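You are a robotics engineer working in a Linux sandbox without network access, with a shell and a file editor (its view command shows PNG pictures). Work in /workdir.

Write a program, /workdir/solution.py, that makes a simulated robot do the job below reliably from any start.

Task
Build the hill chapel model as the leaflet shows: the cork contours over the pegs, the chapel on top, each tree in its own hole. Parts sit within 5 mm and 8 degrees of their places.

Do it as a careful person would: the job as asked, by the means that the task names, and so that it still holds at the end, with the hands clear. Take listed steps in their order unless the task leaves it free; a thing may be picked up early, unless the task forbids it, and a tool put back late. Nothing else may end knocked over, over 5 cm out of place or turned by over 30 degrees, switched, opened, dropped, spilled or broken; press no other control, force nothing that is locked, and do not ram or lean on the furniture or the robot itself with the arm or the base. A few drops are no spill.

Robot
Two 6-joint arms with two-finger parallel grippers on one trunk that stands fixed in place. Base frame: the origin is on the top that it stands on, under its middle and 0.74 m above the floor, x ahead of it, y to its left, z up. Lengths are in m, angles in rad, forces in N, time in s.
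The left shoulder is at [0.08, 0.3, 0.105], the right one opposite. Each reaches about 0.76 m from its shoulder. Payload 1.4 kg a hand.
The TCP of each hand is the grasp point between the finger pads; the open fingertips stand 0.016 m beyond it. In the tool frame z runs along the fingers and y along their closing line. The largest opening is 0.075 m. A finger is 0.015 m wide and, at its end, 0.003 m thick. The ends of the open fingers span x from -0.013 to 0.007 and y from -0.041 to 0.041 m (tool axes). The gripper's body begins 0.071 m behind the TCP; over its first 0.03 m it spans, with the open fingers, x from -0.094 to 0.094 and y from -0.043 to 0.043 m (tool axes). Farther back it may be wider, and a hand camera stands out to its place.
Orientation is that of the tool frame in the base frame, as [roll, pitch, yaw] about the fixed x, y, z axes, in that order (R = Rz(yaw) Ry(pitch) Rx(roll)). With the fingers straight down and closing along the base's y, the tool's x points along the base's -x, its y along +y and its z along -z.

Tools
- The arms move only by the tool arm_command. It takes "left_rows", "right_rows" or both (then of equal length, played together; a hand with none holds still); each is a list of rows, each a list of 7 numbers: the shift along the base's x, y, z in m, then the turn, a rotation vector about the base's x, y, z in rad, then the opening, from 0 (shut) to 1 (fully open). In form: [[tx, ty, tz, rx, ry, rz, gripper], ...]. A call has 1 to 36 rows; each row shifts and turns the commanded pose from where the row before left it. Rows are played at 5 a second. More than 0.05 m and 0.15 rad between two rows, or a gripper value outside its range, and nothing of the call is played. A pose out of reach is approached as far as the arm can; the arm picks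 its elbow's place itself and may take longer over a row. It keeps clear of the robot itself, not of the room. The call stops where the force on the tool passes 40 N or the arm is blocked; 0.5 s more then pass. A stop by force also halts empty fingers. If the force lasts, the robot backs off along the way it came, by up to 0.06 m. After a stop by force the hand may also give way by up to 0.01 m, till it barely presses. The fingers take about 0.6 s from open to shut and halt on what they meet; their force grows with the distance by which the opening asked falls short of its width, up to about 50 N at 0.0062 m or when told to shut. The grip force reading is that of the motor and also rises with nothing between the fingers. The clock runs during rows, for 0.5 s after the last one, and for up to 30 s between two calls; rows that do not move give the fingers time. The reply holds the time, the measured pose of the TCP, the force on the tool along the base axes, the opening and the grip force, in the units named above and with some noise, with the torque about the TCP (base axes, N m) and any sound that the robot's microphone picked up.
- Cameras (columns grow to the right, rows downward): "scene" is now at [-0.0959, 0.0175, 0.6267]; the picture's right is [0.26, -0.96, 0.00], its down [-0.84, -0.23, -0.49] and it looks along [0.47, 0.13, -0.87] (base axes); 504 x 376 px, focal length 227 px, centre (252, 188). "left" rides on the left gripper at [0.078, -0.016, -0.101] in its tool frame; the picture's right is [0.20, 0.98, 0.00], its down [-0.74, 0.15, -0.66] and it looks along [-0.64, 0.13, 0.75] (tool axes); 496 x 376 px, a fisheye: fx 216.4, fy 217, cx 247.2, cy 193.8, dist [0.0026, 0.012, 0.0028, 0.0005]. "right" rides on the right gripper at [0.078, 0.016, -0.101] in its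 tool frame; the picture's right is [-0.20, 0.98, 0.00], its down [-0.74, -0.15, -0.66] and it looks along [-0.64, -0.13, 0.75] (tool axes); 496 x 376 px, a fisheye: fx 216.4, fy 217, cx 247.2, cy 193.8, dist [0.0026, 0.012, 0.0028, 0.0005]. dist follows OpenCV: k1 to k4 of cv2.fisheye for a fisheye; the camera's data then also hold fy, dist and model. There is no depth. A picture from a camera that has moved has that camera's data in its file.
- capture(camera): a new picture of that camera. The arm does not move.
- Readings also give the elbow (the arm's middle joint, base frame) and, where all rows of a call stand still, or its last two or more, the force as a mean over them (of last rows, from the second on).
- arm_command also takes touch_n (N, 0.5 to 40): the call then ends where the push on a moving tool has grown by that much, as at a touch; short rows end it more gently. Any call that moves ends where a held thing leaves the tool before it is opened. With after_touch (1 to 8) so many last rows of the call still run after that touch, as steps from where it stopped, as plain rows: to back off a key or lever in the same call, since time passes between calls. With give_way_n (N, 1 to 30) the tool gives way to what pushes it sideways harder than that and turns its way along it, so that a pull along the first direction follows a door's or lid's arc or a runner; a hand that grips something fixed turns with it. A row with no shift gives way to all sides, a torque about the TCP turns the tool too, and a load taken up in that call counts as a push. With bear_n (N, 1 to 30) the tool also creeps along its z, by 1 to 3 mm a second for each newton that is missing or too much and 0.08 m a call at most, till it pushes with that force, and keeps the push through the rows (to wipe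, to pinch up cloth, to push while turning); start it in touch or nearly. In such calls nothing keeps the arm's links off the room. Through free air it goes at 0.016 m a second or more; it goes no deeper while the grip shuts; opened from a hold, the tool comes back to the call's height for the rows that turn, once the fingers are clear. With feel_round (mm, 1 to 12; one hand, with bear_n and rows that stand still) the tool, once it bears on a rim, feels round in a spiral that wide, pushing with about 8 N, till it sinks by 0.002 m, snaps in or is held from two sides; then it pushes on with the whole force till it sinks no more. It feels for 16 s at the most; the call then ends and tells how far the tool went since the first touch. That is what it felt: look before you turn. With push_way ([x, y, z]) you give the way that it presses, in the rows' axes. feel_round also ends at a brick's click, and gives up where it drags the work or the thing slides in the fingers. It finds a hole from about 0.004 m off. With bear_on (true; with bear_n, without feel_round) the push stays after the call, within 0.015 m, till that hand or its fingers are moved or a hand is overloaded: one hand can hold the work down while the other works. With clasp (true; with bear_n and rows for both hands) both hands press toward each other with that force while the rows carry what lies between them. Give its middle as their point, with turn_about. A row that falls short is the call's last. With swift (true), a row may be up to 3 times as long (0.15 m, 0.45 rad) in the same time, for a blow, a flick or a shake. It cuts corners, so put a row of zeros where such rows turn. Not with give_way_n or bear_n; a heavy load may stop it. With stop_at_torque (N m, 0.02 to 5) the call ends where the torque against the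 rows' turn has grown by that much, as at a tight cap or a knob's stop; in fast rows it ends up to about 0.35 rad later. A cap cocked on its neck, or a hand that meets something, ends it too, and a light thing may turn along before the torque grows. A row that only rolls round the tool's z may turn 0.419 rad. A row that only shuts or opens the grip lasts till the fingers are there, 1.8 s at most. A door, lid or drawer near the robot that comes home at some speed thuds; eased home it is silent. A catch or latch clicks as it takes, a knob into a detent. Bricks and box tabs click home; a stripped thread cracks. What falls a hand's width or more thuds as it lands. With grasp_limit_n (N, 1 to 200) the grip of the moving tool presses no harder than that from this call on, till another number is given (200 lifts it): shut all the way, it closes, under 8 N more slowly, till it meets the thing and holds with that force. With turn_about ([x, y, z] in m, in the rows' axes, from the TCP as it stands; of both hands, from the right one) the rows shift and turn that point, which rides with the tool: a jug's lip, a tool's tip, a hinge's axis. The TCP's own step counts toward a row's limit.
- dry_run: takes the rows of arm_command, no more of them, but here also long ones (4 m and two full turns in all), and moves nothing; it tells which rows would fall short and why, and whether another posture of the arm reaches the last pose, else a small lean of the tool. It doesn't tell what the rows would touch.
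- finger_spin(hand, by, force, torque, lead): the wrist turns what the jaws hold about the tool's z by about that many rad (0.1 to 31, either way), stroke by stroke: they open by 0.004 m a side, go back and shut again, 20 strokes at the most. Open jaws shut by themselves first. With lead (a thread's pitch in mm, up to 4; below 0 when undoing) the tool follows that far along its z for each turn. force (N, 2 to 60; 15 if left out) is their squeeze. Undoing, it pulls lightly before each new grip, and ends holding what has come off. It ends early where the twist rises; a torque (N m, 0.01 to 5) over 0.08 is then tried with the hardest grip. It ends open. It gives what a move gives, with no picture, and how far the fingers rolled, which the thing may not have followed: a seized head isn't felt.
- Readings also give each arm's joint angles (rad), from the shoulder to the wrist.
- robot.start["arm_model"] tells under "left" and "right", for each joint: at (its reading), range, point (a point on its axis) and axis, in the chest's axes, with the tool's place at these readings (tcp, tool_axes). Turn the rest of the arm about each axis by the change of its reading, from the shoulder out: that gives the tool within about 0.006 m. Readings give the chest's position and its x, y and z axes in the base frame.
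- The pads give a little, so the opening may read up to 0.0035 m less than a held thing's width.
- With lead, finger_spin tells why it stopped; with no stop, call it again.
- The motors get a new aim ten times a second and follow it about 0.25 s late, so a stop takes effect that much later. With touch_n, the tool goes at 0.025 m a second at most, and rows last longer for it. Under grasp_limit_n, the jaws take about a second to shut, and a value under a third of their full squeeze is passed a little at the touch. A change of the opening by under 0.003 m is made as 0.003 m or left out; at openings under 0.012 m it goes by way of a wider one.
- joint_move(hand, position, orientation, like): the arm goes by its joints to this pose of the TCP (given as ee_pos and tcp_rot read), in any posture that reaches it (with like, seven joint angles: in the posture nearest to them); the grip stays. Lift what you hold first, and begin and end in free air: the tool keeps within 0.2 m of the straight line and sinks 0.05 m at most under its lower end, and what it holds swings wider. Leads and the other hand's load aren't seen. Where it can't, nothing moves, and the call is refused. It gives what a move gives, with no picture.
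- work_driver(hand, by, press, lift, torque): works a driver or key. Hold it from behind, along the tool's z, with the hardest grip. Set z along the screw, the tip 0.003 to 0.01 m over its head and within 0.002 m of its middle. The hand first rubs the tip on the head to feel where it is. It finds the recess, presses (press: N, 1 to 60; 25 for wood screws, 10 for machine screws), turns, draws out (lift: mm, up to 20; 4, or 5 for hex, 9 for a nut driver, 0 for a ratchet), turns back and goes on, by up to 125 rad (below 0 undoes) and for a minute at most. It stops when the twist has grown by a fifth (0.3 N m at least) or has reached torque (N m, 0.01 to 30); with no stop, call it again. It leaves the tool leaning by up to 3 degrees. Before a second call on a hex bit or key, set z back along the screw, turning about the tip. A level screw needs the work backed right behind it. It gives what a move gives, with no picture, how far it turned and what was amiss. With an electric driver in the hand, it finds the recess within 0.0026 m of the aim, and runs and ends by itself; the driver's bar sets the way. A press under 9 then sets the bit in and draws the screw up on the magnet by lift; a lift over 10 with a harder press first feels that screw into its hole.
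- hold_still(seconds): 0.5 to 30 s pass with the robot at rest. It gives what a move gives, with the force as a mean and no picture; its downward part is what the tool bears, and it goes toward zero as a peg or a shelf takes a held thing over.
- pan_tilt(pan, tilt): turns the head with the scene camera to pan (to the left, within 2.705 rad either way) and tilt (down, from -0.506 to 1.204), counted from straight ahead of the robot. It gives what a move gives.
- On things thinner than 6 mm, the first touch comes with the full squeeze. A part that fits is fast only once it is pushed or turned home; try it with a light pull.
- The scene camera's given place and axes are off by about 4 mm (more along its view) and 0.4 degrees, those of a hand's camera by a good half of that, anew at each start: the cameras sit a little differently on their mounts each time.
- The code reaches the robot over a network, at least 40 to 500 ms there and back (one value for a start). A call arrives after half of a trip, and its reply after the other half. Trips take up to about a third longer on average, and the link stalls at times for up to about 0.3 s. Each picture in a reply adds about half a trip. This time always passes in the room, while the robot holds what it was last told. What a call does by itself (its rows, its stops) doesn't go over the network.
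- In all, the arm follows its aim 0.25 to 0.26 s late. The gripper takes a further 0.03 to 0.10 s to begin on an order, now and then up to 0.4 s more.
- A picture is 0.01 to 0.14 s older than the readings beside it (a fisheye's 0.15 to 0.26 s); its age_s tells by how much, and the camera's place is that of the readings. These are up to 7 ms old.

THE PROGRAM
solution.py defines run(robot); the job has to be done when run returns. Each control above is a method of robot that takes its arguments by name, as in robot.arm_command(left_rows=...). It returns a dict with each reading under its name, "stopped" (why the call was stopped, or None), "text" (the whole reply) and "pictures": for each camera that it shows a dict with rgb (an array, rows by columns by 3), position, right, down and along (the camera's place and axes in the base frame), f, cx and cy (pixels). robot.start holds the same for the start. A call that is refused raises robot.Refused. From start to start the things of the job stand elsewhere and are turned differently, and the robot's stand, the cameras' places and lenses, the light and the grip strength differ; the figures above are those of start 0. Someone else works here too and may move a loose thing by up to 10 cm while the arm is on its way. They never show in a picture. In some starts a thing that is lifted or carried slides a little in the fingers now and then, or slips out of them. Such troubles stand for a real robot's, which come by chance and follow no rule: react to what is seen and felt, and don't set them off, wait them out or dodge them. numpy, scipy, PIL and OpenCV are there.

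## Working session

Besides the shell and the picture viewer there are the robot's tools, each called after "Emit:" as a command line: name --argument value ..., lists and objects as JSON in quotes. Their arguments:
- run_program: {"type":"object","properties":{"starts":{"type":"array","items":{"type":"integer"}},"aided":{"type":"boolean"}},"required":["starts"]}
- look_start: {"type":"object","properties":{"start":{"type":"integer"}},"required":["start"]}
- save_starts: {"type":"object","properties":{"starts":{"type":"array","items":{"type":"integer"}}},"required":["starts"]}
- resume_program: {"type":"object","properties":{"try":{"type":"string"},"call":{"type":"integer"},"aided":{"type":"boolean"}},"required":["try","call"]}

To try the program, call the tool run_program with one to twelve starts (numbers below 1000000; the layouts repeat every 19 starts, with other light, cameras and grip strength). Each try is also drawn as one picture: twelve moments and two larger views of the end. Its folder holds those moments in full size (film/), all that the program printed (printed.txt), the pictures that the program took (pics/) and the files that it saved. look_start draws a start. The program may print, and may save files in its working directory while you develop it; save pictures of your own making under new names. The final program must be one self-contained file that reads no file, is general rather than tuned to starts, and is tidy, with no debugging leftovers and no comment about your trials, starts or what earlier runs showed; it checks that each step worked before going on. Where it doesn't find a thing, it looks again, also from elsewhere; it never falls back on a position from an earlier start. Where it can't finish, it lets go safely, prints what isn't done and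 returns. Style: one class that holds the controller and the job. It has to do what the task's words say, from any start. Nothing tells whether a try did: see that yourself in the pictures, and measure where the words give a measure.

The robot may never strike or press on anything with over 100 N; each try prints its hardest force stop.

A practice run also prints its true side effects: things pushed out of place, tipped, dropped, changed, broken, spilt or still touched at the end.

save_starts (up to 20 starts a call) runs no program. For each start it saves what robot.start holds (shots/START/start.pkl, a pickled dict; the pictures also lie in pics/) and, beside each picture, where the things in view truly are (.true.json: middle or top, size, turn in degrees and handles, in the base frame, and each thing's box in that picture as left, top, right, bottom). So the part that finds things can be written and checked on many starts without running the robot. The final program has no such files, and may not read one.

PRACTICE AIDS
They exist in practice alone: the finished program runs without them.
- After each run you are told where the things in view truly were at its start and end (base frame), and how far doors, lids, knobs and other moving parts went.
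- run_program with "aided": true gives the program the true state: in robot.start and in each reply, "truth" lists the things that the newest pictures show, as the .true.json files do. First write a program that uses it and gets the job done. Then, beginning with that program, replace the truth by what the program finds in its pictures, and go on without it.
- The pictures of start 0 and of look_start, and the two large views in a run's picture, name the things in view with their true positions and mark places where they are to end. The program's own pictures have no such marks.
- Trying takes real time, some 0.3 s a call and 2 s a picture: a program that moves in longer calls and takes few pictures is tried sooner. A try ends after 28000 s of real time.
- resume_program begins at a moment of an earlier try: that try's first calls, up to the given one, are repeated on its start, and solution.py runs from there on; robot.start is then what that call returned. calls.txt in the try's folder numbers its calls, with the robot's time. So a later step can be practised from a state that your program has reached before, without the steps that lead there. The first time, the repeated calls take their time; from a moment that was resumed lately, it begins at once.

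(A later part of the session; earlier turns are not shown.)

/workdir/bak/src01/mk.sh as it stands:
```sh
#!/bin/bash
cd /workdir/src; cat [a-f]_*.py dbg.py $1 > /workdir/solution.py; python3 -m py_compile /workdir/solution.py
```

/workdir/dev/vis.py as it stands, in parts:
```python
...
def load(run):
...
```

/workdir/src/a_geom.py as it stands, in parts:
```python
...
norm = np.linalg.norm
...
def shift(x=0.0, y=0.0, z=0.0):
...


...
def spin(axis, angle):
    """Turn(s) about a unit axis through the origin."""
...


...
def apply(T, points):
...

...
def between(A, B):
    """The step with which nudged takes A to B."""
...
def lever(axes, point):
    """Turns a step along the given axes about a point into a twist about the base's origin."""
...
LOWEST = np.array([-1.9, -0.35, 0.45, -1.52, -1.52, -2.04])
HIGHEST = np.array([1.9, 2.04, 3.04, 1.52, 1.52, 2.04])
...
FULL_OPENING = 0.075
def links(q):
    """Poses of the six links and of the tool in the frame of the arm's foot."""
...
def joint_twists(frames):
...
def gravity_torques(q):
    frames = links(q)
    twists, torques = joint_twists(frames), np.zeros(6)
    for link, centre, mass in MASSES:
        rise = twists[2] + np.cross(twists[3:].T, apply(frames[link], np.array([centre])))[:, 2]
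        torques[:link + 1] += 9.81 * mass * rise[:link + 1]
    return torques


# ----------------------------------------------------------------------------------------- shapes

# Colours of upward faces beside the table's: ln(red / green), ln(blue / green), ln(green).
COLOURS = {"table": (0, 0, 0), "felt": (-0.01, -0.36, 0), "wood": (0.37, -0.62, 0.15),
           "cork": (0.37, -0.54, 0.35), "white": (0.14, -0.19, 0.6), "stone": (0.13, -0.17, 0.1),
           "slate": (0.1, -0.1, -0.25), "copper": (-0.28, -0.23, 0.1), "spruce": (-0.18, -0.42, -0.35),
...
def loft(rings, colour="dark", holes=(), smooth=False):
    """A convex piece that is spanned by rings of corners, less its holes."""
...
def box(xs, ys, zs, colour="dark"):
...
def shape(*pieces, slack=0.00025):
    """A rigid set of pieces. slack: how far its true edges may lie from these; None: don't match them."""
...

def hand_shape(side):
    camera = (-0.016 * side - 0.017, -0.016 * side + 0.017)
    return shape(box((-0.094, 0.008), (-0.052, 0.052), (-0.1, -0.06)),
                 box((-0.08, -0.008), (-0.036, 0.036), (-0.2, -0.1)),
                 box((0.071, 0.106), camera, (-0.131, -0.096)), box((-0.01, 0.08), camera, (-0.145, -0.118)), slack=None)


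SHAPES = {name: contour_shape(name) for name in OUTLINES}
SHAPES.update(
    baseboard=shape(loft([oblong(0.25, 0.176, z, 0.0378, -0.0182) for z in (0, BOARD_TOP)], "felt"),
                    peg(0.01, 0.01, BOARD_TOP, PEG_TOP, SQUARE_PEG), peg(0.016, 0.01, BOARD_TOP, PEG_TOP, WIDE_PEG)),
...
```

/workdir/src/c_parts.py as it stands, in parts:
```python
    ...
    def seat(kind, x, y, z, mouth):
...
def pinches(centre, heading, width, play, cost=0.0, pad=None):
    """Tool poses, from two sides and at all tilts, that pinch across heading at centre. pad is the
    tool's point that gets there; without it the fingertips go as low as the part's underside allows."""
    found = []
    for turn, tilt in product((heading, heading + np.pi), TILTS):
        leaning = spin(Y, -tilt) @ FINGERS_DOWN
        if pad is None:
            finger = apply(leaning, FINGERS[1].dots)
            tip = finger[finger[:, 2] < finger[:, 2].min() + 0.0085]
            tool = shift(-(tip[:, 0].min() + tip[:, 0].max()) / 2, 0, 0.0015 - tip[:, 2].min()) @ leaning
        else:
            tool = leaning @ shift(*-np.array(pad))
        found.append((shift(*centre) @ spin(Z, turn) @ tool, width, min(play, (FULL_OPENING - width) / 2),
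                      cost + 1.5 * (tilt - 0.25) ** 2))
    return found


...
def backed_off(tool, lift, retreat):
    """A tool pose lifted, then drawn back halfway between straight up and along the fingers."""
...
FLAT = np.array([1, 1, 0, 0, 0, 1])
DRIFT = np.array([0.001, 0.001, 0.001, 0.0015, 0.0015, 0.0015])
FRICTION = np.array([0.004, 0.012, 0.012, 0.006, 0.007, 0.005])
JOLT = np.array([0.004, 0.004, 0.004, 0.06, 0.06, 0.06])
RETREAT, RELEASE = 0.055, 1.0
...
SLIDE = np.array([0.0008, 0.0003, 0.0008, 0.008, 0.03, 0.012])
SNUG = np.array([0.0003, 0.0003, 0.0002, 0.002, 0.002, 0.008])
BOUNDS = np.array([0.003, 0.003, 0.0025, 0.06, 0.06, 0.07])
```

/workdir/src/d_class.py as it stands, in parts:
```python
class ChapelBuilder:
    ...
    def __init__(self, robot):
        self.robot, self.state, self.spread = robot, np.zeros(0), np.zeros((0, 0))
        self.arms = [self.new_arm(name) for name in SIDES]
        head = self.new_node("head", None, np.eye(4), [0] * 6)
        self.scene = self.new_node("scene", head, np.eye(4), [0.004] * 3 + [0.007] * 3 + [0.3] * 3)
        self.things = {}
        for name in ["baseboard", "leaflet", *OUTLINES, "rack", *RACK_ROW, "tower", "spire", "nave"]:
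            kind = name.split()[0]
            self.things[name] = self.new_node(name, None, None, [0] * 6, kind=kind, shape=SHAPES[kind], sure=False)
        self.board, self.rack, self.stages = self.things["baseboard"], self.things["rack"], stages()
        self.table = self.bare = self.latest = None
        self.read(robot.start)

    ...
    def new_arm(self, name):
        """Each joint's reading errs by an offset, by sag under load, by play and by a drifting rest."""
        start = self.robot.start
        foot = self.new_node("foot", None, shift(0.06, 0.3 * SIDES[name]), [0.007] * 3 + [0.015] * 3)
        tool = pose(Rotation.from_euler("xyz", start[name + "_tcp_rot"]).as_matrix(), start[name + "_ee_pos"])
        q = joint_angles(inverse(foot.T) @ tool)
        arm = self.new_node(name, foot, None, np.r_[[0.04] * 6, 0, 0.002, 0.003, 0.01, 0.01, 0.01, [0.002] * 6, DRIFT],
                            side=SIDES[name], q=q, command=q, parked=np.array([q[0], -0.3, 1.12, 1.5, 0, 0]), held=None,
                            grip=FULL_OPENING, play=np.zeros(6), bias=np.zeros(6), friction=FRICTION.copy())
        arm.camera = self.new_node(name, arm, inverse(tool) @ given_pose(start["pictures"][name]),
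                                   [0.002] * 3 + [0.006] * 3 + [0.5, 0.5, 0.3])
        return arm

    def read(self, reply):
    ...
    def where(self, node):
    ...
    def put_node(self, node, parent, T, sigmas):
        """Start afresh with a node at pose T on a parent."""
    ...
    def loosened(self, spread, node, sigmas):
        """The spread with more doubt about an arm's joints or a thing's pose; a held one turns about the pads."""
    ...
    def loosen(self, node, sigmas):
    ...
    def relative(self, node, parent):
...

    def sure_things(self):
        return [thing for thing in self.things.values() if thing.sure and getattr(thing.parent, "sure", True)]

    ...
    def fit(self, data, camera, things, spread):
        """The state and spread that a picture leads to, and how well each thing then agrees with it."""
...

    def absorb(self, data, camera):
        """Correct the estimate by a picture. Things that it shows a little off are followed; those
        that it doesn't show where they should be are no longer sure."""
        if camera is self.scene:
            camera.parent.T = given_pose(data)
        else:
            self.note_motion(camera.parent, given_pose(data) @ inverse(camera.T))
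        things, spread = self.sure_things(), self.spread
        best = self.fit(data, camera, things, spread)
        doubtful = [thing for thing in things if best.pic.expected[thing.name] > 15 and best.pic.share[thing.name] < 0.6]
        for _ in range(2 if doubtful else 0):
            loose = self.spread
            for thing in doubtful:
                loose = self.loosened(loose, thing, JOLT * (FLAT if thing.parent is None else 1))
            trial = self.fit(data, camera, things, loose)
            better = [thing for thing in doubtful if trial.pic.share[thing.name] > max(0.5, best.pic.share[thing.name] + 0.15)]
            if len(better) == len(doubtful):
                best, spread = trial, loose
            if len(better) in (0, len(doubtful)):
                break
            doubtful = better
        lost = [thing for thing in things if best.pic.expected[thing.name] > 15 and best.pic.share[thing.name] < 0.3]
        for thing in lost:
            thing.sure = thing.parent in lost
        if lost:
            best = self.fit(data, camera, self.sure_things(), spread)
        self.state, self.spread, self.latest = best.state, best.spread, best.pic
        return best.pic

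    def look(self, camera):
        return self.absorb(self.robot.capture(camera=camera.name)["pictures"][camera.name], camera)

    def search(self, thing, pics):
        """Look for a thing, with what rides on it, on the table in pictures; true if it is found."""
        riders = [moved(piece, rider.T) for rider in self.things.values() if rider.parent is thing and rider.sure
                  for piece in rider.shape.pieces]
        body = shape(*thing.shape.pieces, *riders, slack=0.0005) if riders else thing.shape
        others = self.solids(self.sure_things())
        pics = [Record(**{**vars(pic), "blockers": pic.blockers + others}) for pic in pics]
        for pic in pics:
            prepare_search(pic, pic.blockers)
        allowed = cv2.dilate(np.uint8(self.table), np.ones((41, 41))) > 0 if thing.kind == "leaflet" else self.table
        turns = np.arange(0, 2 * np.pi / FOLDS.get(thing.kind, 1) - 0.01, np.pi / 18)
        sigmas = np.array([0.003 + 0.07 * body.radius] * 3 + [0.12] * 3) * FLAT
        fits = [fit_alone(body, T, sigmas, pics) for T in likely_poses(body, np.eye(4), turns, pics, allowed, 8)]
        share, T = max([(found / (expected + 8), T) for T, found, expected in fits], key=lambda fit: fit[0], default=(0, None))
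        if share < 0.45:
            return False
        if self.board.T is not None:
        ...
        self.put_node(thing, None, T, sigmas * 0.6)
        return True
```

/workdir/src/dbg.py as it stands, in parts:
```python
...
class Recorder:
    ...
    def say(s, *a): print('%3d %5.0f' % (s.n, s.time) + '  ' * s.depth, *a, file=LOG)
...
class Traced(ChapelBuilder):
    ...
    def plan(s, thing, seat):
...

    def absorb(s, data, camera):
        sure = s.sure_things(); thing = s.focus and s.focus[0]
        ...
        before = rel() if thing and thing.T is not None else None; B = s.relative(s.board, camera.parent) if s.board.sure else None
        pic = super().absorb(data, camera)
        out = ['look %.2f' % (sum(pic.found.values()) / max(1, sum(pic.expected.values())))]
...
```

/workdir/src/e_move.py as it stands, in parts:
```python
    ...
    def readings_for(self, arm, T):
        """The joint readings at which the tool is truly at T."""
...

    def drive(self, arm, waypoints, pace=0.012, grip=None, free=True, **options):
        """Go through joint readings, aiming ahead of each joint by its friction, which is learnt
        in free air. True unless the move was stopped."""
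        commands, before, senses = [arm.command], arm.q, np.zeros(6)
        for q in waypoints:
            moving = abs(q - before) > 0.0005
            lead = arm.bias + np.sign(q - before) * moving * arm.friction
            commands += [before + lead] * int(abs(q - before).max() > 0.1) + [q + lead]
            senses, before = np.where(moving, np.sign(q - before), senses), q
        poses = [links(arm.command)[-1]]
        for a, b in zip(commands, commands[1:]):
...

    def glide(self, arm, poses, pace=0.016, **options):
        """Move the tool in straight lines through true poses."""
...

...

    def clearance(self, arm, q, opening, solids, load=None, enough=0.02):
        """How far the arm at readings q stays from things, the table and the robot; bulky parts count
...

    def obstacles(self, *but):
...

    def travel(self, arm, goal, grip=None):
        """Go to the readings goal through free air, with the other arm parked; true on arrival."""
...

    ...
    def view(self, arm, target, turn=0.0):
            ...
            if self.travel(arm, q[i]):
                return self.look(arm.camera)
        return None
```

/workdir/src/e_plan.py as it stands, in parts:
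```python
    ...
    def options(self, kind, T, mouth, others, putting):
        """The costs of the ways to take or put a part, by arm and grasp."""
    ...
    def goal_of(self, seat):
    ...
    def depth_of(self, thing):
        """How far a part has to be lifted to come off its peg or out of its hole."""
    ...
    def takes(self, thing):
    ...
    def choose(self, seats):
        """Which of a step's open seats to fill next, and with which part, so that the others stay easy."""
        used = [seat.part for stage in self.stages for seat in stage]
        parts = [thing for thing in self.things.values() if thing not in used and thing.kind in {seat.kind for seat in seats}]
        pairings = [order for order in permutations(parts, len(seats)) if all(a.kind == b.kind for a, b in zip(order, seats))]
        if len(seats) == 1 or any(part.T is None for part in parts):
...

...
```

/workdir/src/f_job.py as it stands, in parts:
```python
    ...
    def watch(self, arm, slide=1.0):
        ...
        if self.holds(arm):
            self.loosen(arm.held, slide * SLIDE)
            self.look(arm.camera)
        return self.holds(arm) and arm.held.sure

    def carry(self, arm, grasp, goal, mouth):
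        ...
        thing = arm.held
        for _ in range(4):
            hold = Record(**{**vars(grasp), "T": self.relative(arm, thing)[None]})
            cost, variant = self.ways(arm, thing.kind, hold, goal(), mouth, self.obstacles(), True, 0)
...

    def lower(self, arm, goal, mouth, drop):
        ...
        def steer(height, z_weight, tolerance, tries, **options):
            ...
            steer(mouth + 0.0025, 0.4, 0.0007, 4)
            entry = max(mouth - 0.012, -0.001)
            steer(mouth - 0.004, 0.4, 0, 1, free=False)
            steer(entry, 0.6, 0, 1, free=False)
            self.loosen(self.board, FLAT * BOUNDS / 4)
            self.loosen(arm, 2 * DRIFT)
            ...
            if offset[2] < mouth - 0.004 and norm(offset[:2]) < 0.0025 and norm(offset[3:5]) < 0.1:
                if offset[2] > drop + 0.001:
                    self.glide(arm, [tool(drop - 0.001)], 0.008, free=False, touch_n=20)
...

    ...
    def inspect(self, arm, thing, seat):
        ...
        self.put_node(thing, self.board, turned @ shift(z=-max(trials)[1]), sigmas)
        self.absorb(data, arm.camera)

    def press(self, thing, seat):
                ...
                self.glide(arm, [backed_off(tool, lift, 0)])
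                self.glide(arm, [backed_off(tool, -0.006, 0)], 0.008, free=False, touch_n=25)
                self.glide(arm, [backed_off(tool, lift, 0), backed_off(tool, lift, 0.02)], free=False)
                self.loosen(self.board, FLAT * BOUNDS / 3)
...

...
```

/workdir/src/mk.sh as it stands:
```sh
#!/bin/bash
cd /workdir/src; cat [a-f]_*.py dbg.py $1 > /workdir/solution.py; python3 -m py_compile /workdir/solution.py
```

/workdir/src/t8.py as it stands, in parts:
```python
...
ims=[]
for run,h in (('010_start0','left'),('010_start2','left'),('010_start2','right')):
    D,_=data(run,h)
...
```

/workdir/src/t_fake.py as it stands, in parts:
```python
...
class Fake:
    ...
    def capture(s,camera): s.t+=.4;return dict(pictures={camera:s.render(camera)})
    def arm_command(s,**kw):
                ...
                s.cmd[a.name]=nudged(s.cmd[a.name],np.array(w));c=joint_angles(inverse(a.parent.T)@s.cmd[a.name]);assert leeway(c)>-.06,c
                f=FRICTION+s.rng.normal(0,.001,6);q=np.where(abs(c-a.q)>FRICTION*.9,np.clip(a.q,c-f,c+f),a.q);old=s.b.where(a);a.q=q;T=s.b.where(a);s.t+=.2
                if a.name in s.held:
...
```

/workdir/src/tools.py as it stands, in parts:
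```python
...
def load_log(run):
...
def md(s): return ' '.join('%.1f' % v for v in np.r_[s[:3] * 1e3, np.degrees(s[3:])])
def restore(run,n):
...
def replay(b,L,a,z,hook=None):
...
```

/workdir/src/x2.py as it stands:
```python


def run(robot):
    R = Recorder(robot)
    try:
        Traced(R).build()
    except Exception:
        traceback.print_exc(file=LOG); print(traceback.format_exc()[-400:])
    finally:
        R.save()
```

View /workdir/v/c09.png

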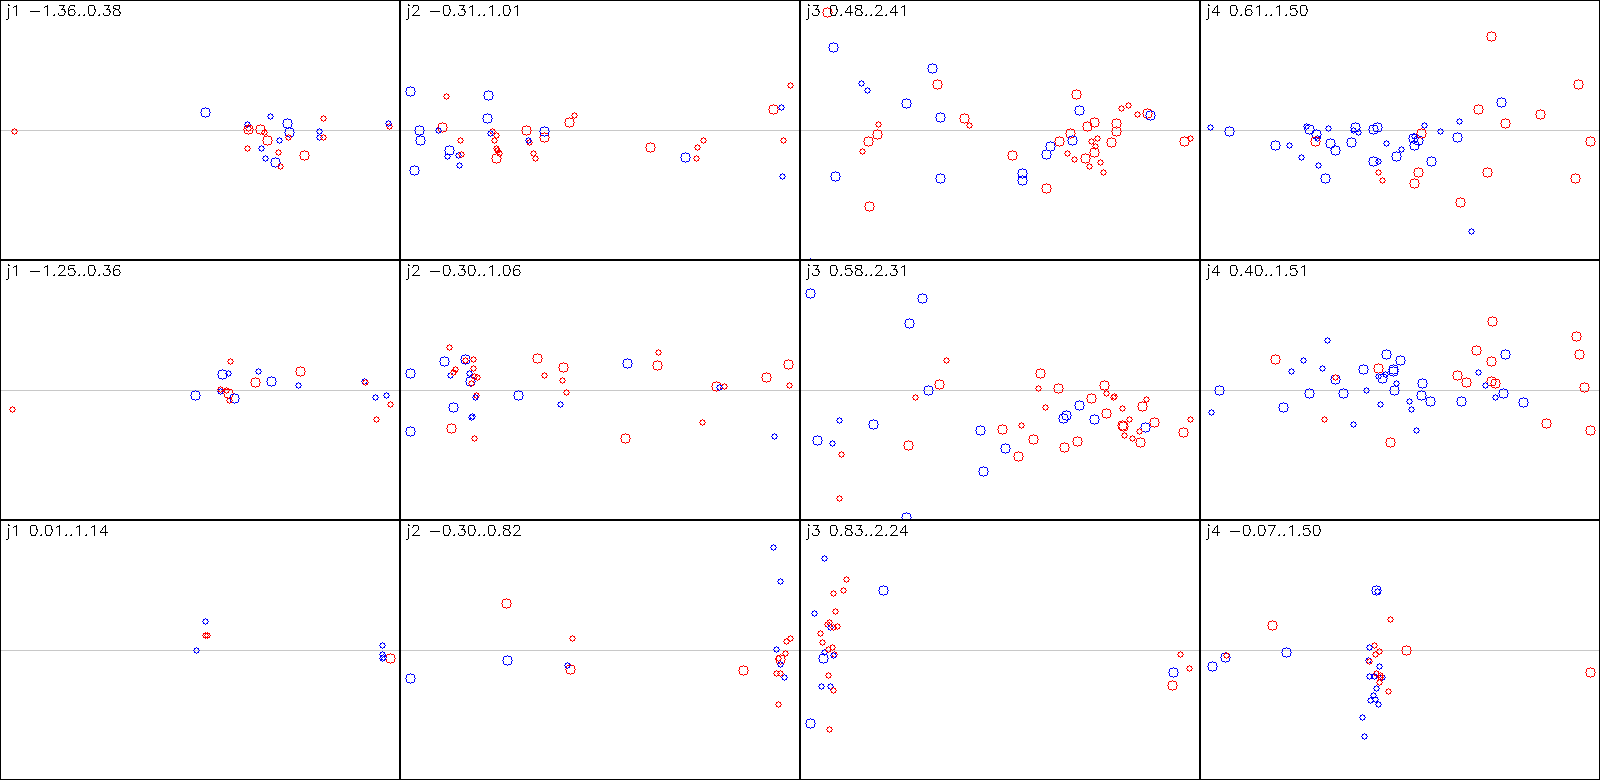

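```bash
cd /workdir/src; cat > ed.py <<'E'
def sub(f,a,b):
    f='/workdir/src/'+f;s=open(f).read(); assert s.count(a)==1,(f,a,s.count(a)); open(f,'w').write(s.replace(a,b))
def span(f,a,z,b):
    """replace from a up to (not including) z; z=None: to the end"""
    f='/workdir/src/'+f;s=open(f).read(); assert s.count(a)==1,(f,a,s.count(a)); i=s.index(a); j=s.index(z,i) if z else len(s); open(f,'w').write(s[:i]+b+s[j:])
E
python3 - <<'E'
from ed import *
span('a_geom.py','def hand_shape','\n\nSHAPES =','''def hand_shape(side):
    sides = (-0.016 * side - 0.017, -0.016 * side + 0.017)
    camera = [[(x, y, z) for x, z in ((0.091, -0.091), (0.105, -0.108), (0.08, -0.131), (0.066, -0.113))] for y in sides]
    return shape(box((-0.094, 0.008), (-0.044, 0.044), (-0.1, -0.06)), box((-0.08, -0.008), (-0.036, 0.036), (-0.2, -0.1)),
                 loft(camera), box((-0.01, 0.08), sides, (-0.145, -0.118)), slack=None)
''')
sub('c_parts.py','FRICTION = np.array([0.004, 0.012, 0.012, 0.006, 0.007, 0.005])\n','STIFFNESS = np.array([80, 80, 80, 25, 10, 10])\n')
sub('a_geom.py','''    return torques

''','''    return torques


def friction_lags(q):
    """How far each joint stays behind its aim; it grows with the load."""
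    return np.array([4, 2, 4, 7, 6, 5.5]) / 1000 + 0.0013 * abs(gravity_torques(q))

''')
sub('d_class.py','friction=FRICTION.copy())','friction=np.ones(6))')
sub('d_class.py','shape=SHAPES[kind], sure=False)','shape=SHAPES[kind], sure=False, missed=0)')
span('e_move.py','        commands, before, senses = ','        poses = [links(arm.command)[-1]]','''        commands, before, senses = [arm.command], arm.q, np.zeros(6)
        for q in waypoints:
            moving = abs(q - before) > 0.0005
            lead = arm.bias + np.sign(q - before) * moving * arm.friction * friction_lags(q)
            commands += [before + lead] * int(abs(q - before).max() > 0.1) + [q + lead]
            senses, before = np.where(moving, np.sign(q - before), senses), q
''')
span('e_move.py','        poses = [links(arm.command)[-1]]','    def glide','''        aims = [arm.command]
        for a, b in zip(commands, commands[1:]):
            fine = links(np.linspace(a, b, 9))[:, -1]
            steps = np.array([between(A, B) for A, B in zip(fine, fine[1:])])
            count = 8 * max(norm(steps[:, :3], axis=1).max() / pace, norm(steps[:, 3:], axis=1).max() / 0.13)
            aims += list(np.linspace(a, b, int(count) + 2)[1:])
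        aims = np.array(aims + aims[-1:])
        poses = links(aims)[:, -1]
        arm.grip = arm.grip if grip is None else float(np.clip(grip, 0, FULL_OPENING))
        rows = [[*between(A, B).tolist(), arm.grip / FULL_OPENING] for A, B in zip(poses, poses[1:])]
        for first in range(0, len(rows), 36):
            reply = self.robot.arm_command(**{arm.name + "_rows": rows[first:first + 36]})
            self.read(reply)
            if reply["stopped"]:
                # A stop leaves the aim on the path, as far along as the tool got.
                path = np.linspace(aims[:-1], aims[1:], 20).reshape(-1, 6)
                apart = (links(path)[:, -1] - links(arm.q)[-1]) * (0.1, 0.1, 0.1, 1)
                arm.command = path[norm(apart, axis=(1, 2)).argmin()]
                return False
        arm.command, lags = commands[-1], friction_lags(arm.q)
        surprise = free * abs(senses) * np.clip(arm.command - arm.q - arm.bias - senses * arm.friction * lags, -0.008, 0.008)
        arm.bias += 0.35 * surprise
        arm.friction = np.clip(arm.friction + 0.1 * senses * surprise / lags, 0.6, 1.6)
        return True

''')
sub('e_move.py','grip=None, free=True, **options):','grip=None, free=True):')
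sub('e_move.py','''    def clearance(''','''    def shove(self, arm, T, point, force):
        """Aim the tool at pose T and bear straight down at a point in its frame, then ease off."""
        frames = links(arm.q)
        rise = (lever(np.eye(3), -apply(frames[-1], point[None])[0]) @ joint_twists(frames))[2]
        aim = np.clip(self.readings_for(arm, T) - force * rise / STIFFNESS, LOWEST, HIGHEST)
        if self.drive(arm, [aim], 0.008, free=False):
            self.drive(arm, [arm.q], 0.04, free=False)

    def clearance(''')
span('d_class.py','        things, spread = self.sure_things(), self.spread\n','        for _ in range(2 if','''        things, spread = self.sure_things(), self.spread
        best = self.fit(data, camera, things, spread)
        loose = [thing for thing in things if best.pic.expected[thing.name] > 15 and not self.is_mounted(thing)]
        doubtful = [thing for thing in loose if best.pic.share[thing.name] < 0.5]
''')
span('d_class.py','        for _ in range(2 if','        if lost:','''        for _ in range(2 if doubtful else 0):
            wider = self.spread
            for thing in doubtful:
                wider = self.loosened(wider, thing, JOLT * (FLAT if thing.parent is None else 1))
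            trial = self.fit(data, camera, things, wider)
            better = [thing for thing in doubtful if trial.pic.share[thing.name] > max(0.55, best.pic.share[thing.name] + 0.2)]
            if len(better) == len(doubtful):
                best, spread = trial, wider
            if len(better) in (0, len(doubtful)):
                break
            doubtful = better
        for thing in loose:
            shortfall = 0.35 * best.pic.expected[thing.name] - best.pic.found[thing.name]
            thing.missed = max(thing.missed + shortfall, 0) if best.pic.share[thing.name] < 0.5 else 0
        lost = [thing for thing in loose if thing.missed > (8 if thing is wanted else 25)]
        for thing in lost:
            thing.sure, thing.missed = thing.parent in lost, 0
''')
sub('d_class.py','def absorb(self, data, camera):','def absorb(self, data, camera, wanted=None):')
sub('d_class.py','''    def look(self, camera):
        return self.absorb(self.robot.capture(camera=camera.name)["pictures"][camera.name], camera)''','''    def look(self, camera, wanted=None):
        return self.absorb(self.robot.capture(camera=camera.name)["pictures"][camera.name], camera, wanted)''')
sub('d_class.py','''    def sure_things(self):''','''    def is_mounted(self, thing):
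        return any(seat.part is thing for stage in self.stages for seat in stage)

    def sure_things(self):''')
sub('e_plan.py','''        used = [seat.part for stage in self.stages for seat in stage]
        parts = [thing for thing in self.things.values() if thing not in used and thing.kind in {seat.kind for seat in seats}]
''','''        kinds = {seat.kind for seat in seats}
        parts = [thing for thing in self.things.values() if thing.kind in kinds and not self.is_mounted(thing)]
''')
sub('f_job.py','''            self.look(arm.camera)
            if thing not in self.sure_things():
                return None''','''            self.look(arm.camera, thing)
            if thing not in self.sure_things():
                return None''')
sub('f_job.py','''        self.look(arm.camera)
        tool = self.where(thing) @ hold''','''        self.look(arm.camera, thing)
        tool = self.where(thing) @ hold''')
sub('f_job.py','''        self.look(arm.camera)
        return False''','''        self.look(arm.camera, thing)
        return False''')
sub('f_job.py','''slide * SLIDE)
            self.look(arm.camera)''','''slide * SLIDE)
            self.look(arm.camera, arm.held)''')
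sub('f_job.py','''        self.absorb(data, arm.camera)''','''        self.absorb(data, arm.camera, thing)''')
span('f_job.py','            entry = max(mouth - 0.012','            self.loosen(self.board, FLAT * BOUNDS / 4)','''            steer(mouth - 0.004, 0.4, 0, 1, free=False)
            sink(max(mouth - 0.012, 0), (4, 8))
''')
span('f_job.py','''                if offset[2] > drop + 0.001:''','                return True','''                sink(drop, (5, 10, 15))
                self.loosen(self.board, FLAT * BOUNDS / 3)
''')
sub('f_job.py','''        for _ in range(4):
            self.glide(arm, [tool(mouth + 0.007)])''','''        def sink(height, forces):
            for force in (0, *forces):
                if between(tool(height), self.where(arm))[2] < 0.001:
                    break
                if force:
                    self.shove(arm, tool(height), self.relative(thing, arm)[:3, 3], force)
                else:
                    self.glide(arm, [tool(height - 0.001)], 0.008, free=False)

        for _ in range(4):
            self.glide(arm, [tool(mouth + 0.007)])''')
sub('f_job.py','''                self.glide(arm, [backed_off(tool, -0.006, 0)], 0.008, free=False, touch_n=25)
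''','''                self.glide(arm, [backed_off(tool, -0.002, 0)], 0.008, free=False)
                self.shove(arm, tool, 0.016 * Z, 12)
''')
sub('dbg.py','def absorb(s, data, camera):','def absorb(s, data, camera, wanted=None):')
sub('dbg.py','super().absorb(data, camera)','super().absorb(data, camera, wanted)')
sub('dbg.py','''    def travel(s''','''    def shove(s, arm, T, point, force):
        super().shove(arm, T, point, force)
        s.robot.say('shove', force, md(between(T, s.where(arm))), 'F', np.array(s.robot.log[-2][2].get(arm.name + '_contact_force', 0)).round())

    def travel(s''')
sub('t_fake.py','f=FRICTION+','FRICTION=friction_lags(a.q);f=FRICTION+')
E
cat > t5.py <<'E'
from tools import *
run='010_start0';L=load_log(run);print(sorted(os.path.basename(f) for f in glob.glob(f'/workdir/runs/{run}/state*')))
b=restore(run,126);t,seat=b.focus
for x in b.things.values(): x.missed=0
replay(b,L,126,133);a=b.arms[1];a.held=None;T=b.where(t);T=shift(*T[:2,3])@spin(Z,np.radians(-18));T[:3,3]=(.305,-.033,0);b.put_node(t,None,T,FLAT*.001)
np.set_printoptions(precision=1)
print(b.takes(t)[0].reshape(2,-1));print(b.options(t.kind,b.goal_of(seat),seat.mouth,b.obstacles(t),True)[0].reshape(2,-1));print(b.depth_of(t),b.plan(t,seat))
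E
python3 t5.py
```

```text
['state009.pkl', 'state020.pkl', 'state031.pkl', 'state041.pkl', 'state055.pkl', 'state064.pkl', 'state080.pkl', 'state100.pkl', 'state114.pkl', 'state126.pkl']
[[inf inf inf inf inf inf 1.5 0.9 0.8 0.7 0.7 0.8 0.8 0.9 1.  1.2 1.4 inf inf]
 [inf inf inf inf inf inf inf inf inf inf inf inf inf inf inf inf inf inf inf]]
[[inf inf inf inf inf inf inf inf inf inf inf inf inf inf inf inf inf inf inf]
 [inf inf inf inf inf inf inf inf inf inf inf inf inf inf inf inf inf inf inf]]
0 None
```

```bash
cd /workdir/src; python3 - <<'E'
from ed import *
sub('c_parts.py','0.0015 - tip[:, 2].min()','0.002 - tip[:, 2].min()')
sub('c_parts.py','finger[:, 2].min() + 0.0085','finger[:, 2].min() + 0.008')
sub('c_parts.py','SNUG = np.array([0.0003, 0.0003, 0.0002, 0.002, 0.002, 0.008])','SNUG = np.array([0.0003, 0.0003, 0.00005, 0.0005, 0.0005, 0.008])')
E
python3 t5.py | tail -5 | cut -c1-200; ./mk.sh x2.py
```

```text
       [ 0.5, -0.5, -1. ,  0.9,  0.9, -0.9],
       [ 1. ,  1. ,  1. ,  1. ,  1. ,  1. ]]), opening=0.0486, width=0.0387), namespace(T=array([[[-0.9,  0. ,  0.3, -0. ],
        [ 0. ,  1. ,  0. , -0. ],
        [-0.3,  0. , -0.9,  0. ],
        [ 0. ,  0. ,  0. ,  1. ]]]), width=array([0.1]), play=array([0.]), cost=array([0.])), None)
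```

Emit:
run_program --starts '[0,2,5]' --aided true

```text
start 0: the program ran to its end; ended at 732 s after 493 calls; force stops 0; side effects: none; picture: runs/013_start0/film.png
truly, at the start (base frame, m): hill model baseboard middle [0.408, 0.264, 0.046], turned 41.0 degrees; largest cork contour middle [0.561, 0.481, 0.005], turned 46.0 degrees; large cork contour middle [0.155, 0.138, 0.005], turned 42.0 degrees; medium cork contour middle [0.255, -0.006, 0.005], turned 34.0 degrees; small cork contour middle [0.644, 0.345, 0.005], turned 53.0 degrees; smallest cork contour middle [0.308, -0.129, 0.005], turned 34.0 degrees; model chapel nave middle [0.481, 0.061, 0.022], turned 44.0 degrees; model chapel tower middle [0.572, 0.124, 0.033], turned 53.0 degrees; model chapel spire middle [0.632, 0.188, 0.025], turned 21.0 degrees; model spruce middle [0.418, 0.086, 0.036], turned 45.0 degrees; model spruce middle [0.484, 0.152, 0.036], turned 45.0 degrees; model spruce middle [0.518, 0.185, 0.036], turned 45.0 degrees; model birch middle [0.451, 0.119, 0.029], turned 45.0 degrees; model birch middle [0.551, 0.219, 0.029], turned 45.0 degrees; hill chapel leaflet middle [0.293, 0.569, 0.133], turned 31.0 degrees
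truly, at the end (base frame, m): hill model baseboard middle [0.408, 0.264, 0.046], turned 41.0 degrees; largest cork contour middle [0.414, 0.265, 0.035], turned 41.0 degrees; large cork contour middle [0.402, 0.264, 0.045], turned 41.0 degrees; medium cork contour middle [0.391, 0.263, 0.055], turned 41.0 degrees; small cork contour middle [0.383, 0.262, 0.065], turned 41.0 degrees; smallest cork contour middle [0.377, 0.261, 0.075], turned 41.0 degrees; model chapel nave middle [0.387, 0.27, 0.102], turned 41.0 degrees; model chapel tower middle [0.351, 0.239, 0.113], turned 41.0 degrees; model chapel spire middle [0.351, 0.239, 0.163], turned 40.0 degrees; model spruce middle [0.489, 0.326, 0.062], turned 86.0 degrees; model spruce middle [0.445, 0.336, 0.072], turned 126.0 degrees; model spruce middle [0.467, 0.273, 0.072], turned 29.0 degrees; model birch middle [0.393, 0.195, 0.065], turned 27.0 degrees; model birch middle [0.459, 0.222, 0.055], turned -5.0 degrees; hill chapel leaflet middle [0.293, 0.569, 0.133], turned 31.0 degrees
wall 1329 sim 732 cpu 75 calls 493

start 2: the program ran to its end; ended at 157 s after 87 calls; force stops 0; side effects: none; picture: runs/013_start2/film.png
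truly, at the start (base frame, m): hill model baseboard middle [0.376, 0.259, 0.046], turned 55.0 degrees; largest cork contour middle [0.578, 0.471, 0.005], turned 54.0 degrees; large cork contour middle [0.119, 0.108, 0.005], turned 44.0 degrees; medium cork contour middle [0.252, 0.035, 0.005], turned 35.0 degrees; small cork contour middle [0.686, 0.317, 0.005], turned 76.0 degrees; smallest cork contour middle [0.391, -0.031, 0.005], turned 57.0 degrees; model chapel nave middle [0.505, 0.045, 0.022], turned 43.0 degrees; model chapel tower middle [0.552, 0.128, 0.033], turned 37.0 degrees; model chapel spire middle [0.63, 0.186, 0.025], turned 67.0 degrees; model spruce middle [0.418, 0.086, 0.036], turned 45.0 degrees; model spruce middle [0.484, 0.152, 0.036], turned 45.0 degrees; model spruce middle [0.518, 0.185, 0.036], turned 45.0 degrees; model birch middle [0.451, 0.119, 0.029], turned 45.0 degrees; model birch middle [0.551, 0.219, 0.029], turned 45.0 degrees; hill chapel leaflet middle [0.274, 0.599, 0.133], turned 22.0 degrees
truly, at the end (base frame, m): hill model baseboard middle [0.376, 0.259, 0.046], turned 55.0 degrees; largest cork contour middle [0.382, 0.26, 0.035], turned 55.0 degrees; large cork contour middle [0.37, 0.256, 0.045], turned 55.0 degrees; medium cork contour middle [0.329, 0.14, 0.041], turned 28.0 degrees; small cork contour middle [0.686, 0.317, 0.005], turned 76.0 degrees; smallest cork contour middle [0.391, -0.031, 0.005], turned 57.0 degrees; model chapel nave middle [0.505, 0.045, 0.022], turned 43.0 degrees; model chapel tower middle [0.552, 0.128, 0.033], turned 37.0 degrees; model chapel spire middle [0.63, 0.186, 0.025], turned 67.0 degrees; model spruce middle [0.418, 0.086, 0.036], turned 45.0 degrees; model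 spruce middle [0.484, 0.152, 0.036], turned 45.0 degrees; model spruce middle [0.518, 0.185, 0.036], turned 45.0 degrees; model birch middle [0.451, 0.119, 0.029], turned 45.0 degrees; model birch middle [0.551, 0.219, 0.029], turned 45.0 degrees; hill chapel leaflet middle [0.274, 0.599, 0.133], turned 22.0 degrees
Not done: medium at (0.000, 0.000), small at (0.000, 0.000), smallest at (0.000, 0.000), nave at (0.025, 0.000), tower at (-0.022, 0.000), spire at (-0.022, 0.000), spruce at (0.139, -0.025), birch at (0.049, -0.086), spruce at (0.112, 0.013), spruce at (0.088, -0.050), birch at (-0.018, -0.061)
wall 197 sim 156 cpu 28 calls 87

start 5: the program ran to its end; ended at 19 s after 9 calls; force stops 0; side effects: none; picture: runs/013_start5/film.png
truly, at the start (base frame, m): hill model baseboard middle [0.405, 0.243, 0.046], turned 43.0 degrees; largest cork contour middle [0.581, 0.496, 0.005], turned 38.0 degrees; large cork contour middle [0.133, 0.119, 0.005], turned 43.0 degrees; medium cork contour middle [0.25, 0.005, 0.005], turned 51.0 degrees; small cork contour middle [0.714, 0.374, 0.005], turned 71.0 degrees; smallest cork contour middle [0.336, -0.096, 0.005], turned 58.0 degrees; model chapel nave middle [0.441, -0.015, 0.022], turned 54.0 degrees; model chapel tower middle [0.646, 0.201, 0.033], turned 38.0 degrees; model chapel spire middle [0.542, 0.145, 0.025], turned 81.0 degrees; model spruce middle [0.418, 0.086, 0.036], turned 45.0 degrees; model spruce middle [0.484, 0.152, 0.036], turned 45.0 degrees; model spruce middle [0.518, 0.185, 0.036], turned 45.0 degrees; model birch middle [0.451, 0.119, 0.029], turned 45.0 degrees; model birch middle [0.551, 0.219, 0.029], turned 45.0 degrees; hill chapel leaflet middle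 [0.353, 0.589, 0.133], turned 43.0 degrees
truly, at the end (base frame, m): hill model baseboard middle [0.405, 0.243, 0.046], turned 43.0 degrees; largest cork contour middle [0.581, 0.496, 0.005], turned 38.0 degrees; large cork contour middle [0.133, 0.119, 0.005], turned 43.0 degrees; medium cork contour middle [0.25, 0.005, 0.005], turned 51.0 degrees; small cork contour middle [0.714, 0.374, 0.005], turned 71.0 degrees; smallest cork contour middle [0.336, -0.096, 0.005], turned 58.0 degrees; model chapel nave middle [0.441, -0.015, 0.022], turned 54.0 degrees; model chapel tower middle [0.646, 0.201, 0.033], turned 38.0 degrees; model chapel spire middle [0.542, 0.145, 0.025], turned 81.0 degrees; model spruce middle [0.418, 0.086, 0.036], turned 45.0 degrees; model spruce middle [0.484, 0.152, 0.036], turned 45.0 degrees; model spruce middle [0.518, 0.185, 0.036], turned 45.0 degrees; model birch middle [0.451, 0.119, 0.029], turned 45.0 degrees; model birch middle [0.551, 0.219, 0.029], turned 45.0 degrees; hill chapel leaflet middle [0.353, 0.589, 0.133], turned 43.0 degrees
Not done: largest at (0.000, 0.000), large at (0.000, 0.000), medium at (0.000, 0.000), small at (0.000, 0.000), smallest at (0.000, 0.000), nave at (0.025, 0.000), tower at (-0.022, 0.000), spire at (-0.022, 0.000), spruce at (0.139, -0.025), birch at (0.049, -0.086), spruce at (0.112, 0.013), spruce at (0.088, -0.050), birch at (-0.018, -0.061)
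wall 29 sim 19 cpu 9 calls 9
```

```bash
cd /workdir/runs; for r in 013_start*; do echo $r; grep  "mount\|plan\|PLAN\|LOST\|STOP\|SOUND\|shove\|-> False\|Error" $r/log.txt | cut -c1-130; done
```

```text
013_start0
  9    21 mount largest largest at (0.000, 0.000)
  9    21   plan left at [-3.4 33.9 19.1] z [ 0.3  0.  -0.9] spot None
 33    58 mount large large at (0.000, 0.000)
 33    58   plan left at [-38.8   1.5  18.8] z [-0.  -0.2 -1. ] spot None
 54    90 mount medium medium at (0.000, 0.000)
 54    90   plan left at [-36.2   3.4  19.1] z [-0.  -0.3 -0.9] spot None
 79   125 mount small small at (0.000, 0.000)
 79   125   plan left at [-33.6   5.2  18.9] z [-0.  -0.5 -0.9] spot None
102   158 mount smallest smallest at (0.000, 0.000)
102   158   plan right at [-1.5 -0.3 18.8] z [ 0.2  0.  -1. ] spot [312. -28.]
121   191   plan left at [-3.4 -0.3 19.1] z [ 0.3  0.  -0.9] spot None
144   226 mount nave nave at (0.025, 0.000)
144   226   plan left at [-5.9  0.  20.2] z [ 0.6  0.  -0.8] spot None
163   255       shove 4 2.1 1.9 0.4 0.3 -0.7 0.2 F [0. 0. 5.]
173   266       shove 4 2.4 2.0 0.4 0.3 -0.6 0.4 F [0. 1. 4.]
187   281       shove 4 4.5 0.4 12.4 0.2 -2.2 -0.1 F [-1.  1. 11.]
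189   284       shove 8 4.8 0.6 12.4 0.3 -2.4 0.0 F [-1.  0. 14.]
203   300       shove 4 2.0 2.0 0.3 0.2 -0.7 0.2 F [-2.  2.  5.]
205   302     lower -> False
205   302   put -> False
214   315   plan left at [-4.9  0.  21.6] z [ 0.3  0.  -0.9] spot None
233   341       shove 4 0.2 0.2 0.9 -0.0 0.3 -0.1 F [-1. -1.  6.]
237   345 mount tower tower at (-0.022, 0.000)
237   345   plan right at [-7.4  0.  47.6] z [ 0.8  0.  -0.6] spot None
264   385       shove 4 0.1 -0.4 0.6 0.1 -0.1 0.2 F [-1. -2.  6.]
268   389 mount spire spire at (-0.022, 0.000)
268   389   plan left at [-6.7  0.  18.1] z [ 0.6  0.  -0.8] spot None
286   420       shove 4 -0.4 0.1 1.1 0.0 -0.4 -0.2 F [-1.  0.  5.]
288   423       shove 8 -0.2 0.3 0.9 0.0 -0.4 -0.1 F [-2. -1.  9.]
292   427 mount spruce 1 spruce at (0.139, -0.025)
292   427   plan left at [-5.3  0.  35.2] z [ 0.4  0.  -0.9] spot None
302   445   take -> False
302   445   plan left at [-4.9  0.  35.6] z [ 0.3  0.  -0.9] spot None
323   477       shove 4 -1.2 -0.4 4.5 -0.3 -0.4 0.1 F [ 0. -1.  5.]
325   480       shove 8 -1.5 -0.2 4.2 -0.2 -0.1 0.3 F [-4.  1.  8.]
329   484       shove 5 -1.6 -0.2 3.8 -0.5 -0.1 0.0 F [-2. -1.  6.]
331   487       shove 10 -1.8 -0.6 3.7 -0.5 -0.0 0.1 F [-3. -0. 12.]
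333   491       shove 15 -1.6 -0.6 3.7 -0.4 -0.1 0.3 F [ 0. -0. 16.]
336   494 mount birch 2 birch at (0.049, -0.086)
336   494   plan left at [-5.3  0.  38.2] z [ 0.4  0.  -0.9] spot None
356   526       shove 4 0.2 0.7 2.2 -0.3 -0.2 -0.0 F [ 3. -0.  9.]
358   529       shove 8 0.4 0.4 2.3 -0.4 -0.2 0.4 F [ 1.  0. 14.]
362   533       shove 5 0.3 0.7 2.0 -0.4 -0.3 0.3 F [-1. -0.  8.]
364   537       shove 10 0.4 0.8 2.1 -0.4 -0.4 0.3 F [-1.  1. 12.]
366   541       shove 15 0.2 0.8 2.1 -0.4 -0.7 0.2 F [-1. -0. 18.]
369   544 mount spruce 2 spruce at (0.112, 0.013)
369   544   plan left at [-5.3  0.  35.2] z [ 0.4  0.  -0.9] spot None
378   563   take -> False
378   563   plan left at [-5.3  0.  35.2] z [ 0.4  0.  -0.9] spot None
400   597       shove 4 -0.4 -0.8 5.7 -0.1 -0.5 -0.1 F [ 1. -1.  8.]
402   600       shove 8 -0.2 -1.1 5.6 -0.1 -0.5 -0.1 F [ 2. -0. 12.]
406   604       shove 5 -0.5 -1.5 5.0 -0.4 -0.5 -0.1 F [ 3.  0. 10.]
408   607       shove 10 -0.6 -1.4 4.9 -0.4 -0.5 -0.0 F [-0.  0. 13.]
410   610       shove 15 -0.7 -1.1 4.2 -0.5 -0.6 -0.1 F [-0. -0. 16.]
413   614 mount spruce 3 spruce at (0.088, -0.050)
413   614   plan left at [-5.3  0.  35.2] z [ 0.4  0.  -0.9] spot None
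422   629   take -> False
422   629   plan left at [-5.3  0.  35.2] z [ 0.4  0.  -0.9] spot None
448   665       shove 4 -1.0 0.4 4.5 -0.3 -0.1 0.1 F [-0.  0.  8.]
450   668       shove 8 -1.1 0.1 4.6 -0.2 -0.3 0.0 F [-1.  1. 12.]
454   672       shove 5 -1.2 0.8 4.3 -0.0 0.0 0.4 F [2. 0. 9.]
456   675       shove 10 -1.1 0.2 3.9 0.0 -0.1 0.1 F [ 2.  1. 15.]
458   679       shove 15 -1.2 0.2 3.9 0.0 -0.1 0.1 F [-2.  0. 18.]
461   682 mount birch 1 birch at (-0.018, -0.061)
461   682   plan left at [-4.5  0.  39. ] z [ 0.3  0.  -1. ] spot None
479   710       shove 4 1.0 -0.3 3.3 -0.6 -0.9 -0.1 F [-2.  2.  7.]
481   712       shove 8 0.9 -0.4 3.4 -0.5 -0.9 0.0 F [-0. -1. 12.]
485   717       shove 5 1.1 -0.0 2.9 -0.1 -0.7 -0.0 F [ 0. -1.  8.]
487   720       shove 10 0.9 0.3 3.1 -0.2 -0.9 -0.0 F [ 2. -2. 15.]
489   724       shove 15 1.0 -0.3 3.0 -0.3 -1.3 -0.0 F [ 1. -0. 20.]
013_start2
  9    20 mount largest largest at (0.000, 0.000)
  9    20   plan left at [-41.2   2.5  19. ] z [-0.  -0.3 -1. ] spot None
 33    53 mount large large at (0.000, 0.000)
 33    53   plan left at [ -2.4 -45.2  18.5] z [ 0.1  0.  -1. ] spot None
 54    81 mount medium medium at (0.000, 0.000)
 54    81   plan left at [-36.2   2.5  19. ] z [-0.  -0.3 -1. ] spot None
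 64    99       STOPPED stopped in row 10 (left hand): the held thing left the tool; the commanded pose is now the measured one
 64    99   put -> False
 64    99   plan left at [-36.2   2.5  19. ] z [-0.  -0.3 -1. ] spot None
 66   103     look 0.44 baseboard 10/97 largest 3/52 large 0/25 rack 28/77 birch 1 16/29 birch 2 9/19 tower 21/38 nave 15/54 LOST 
 66   103   take -> False
 87   156   NO PLAN
 87   156 mount -> False
013_start5
  9    19 mount largest largest at (0.000, 0.000)
  9    19   NO PLAN
  9    19 mount -> False
```

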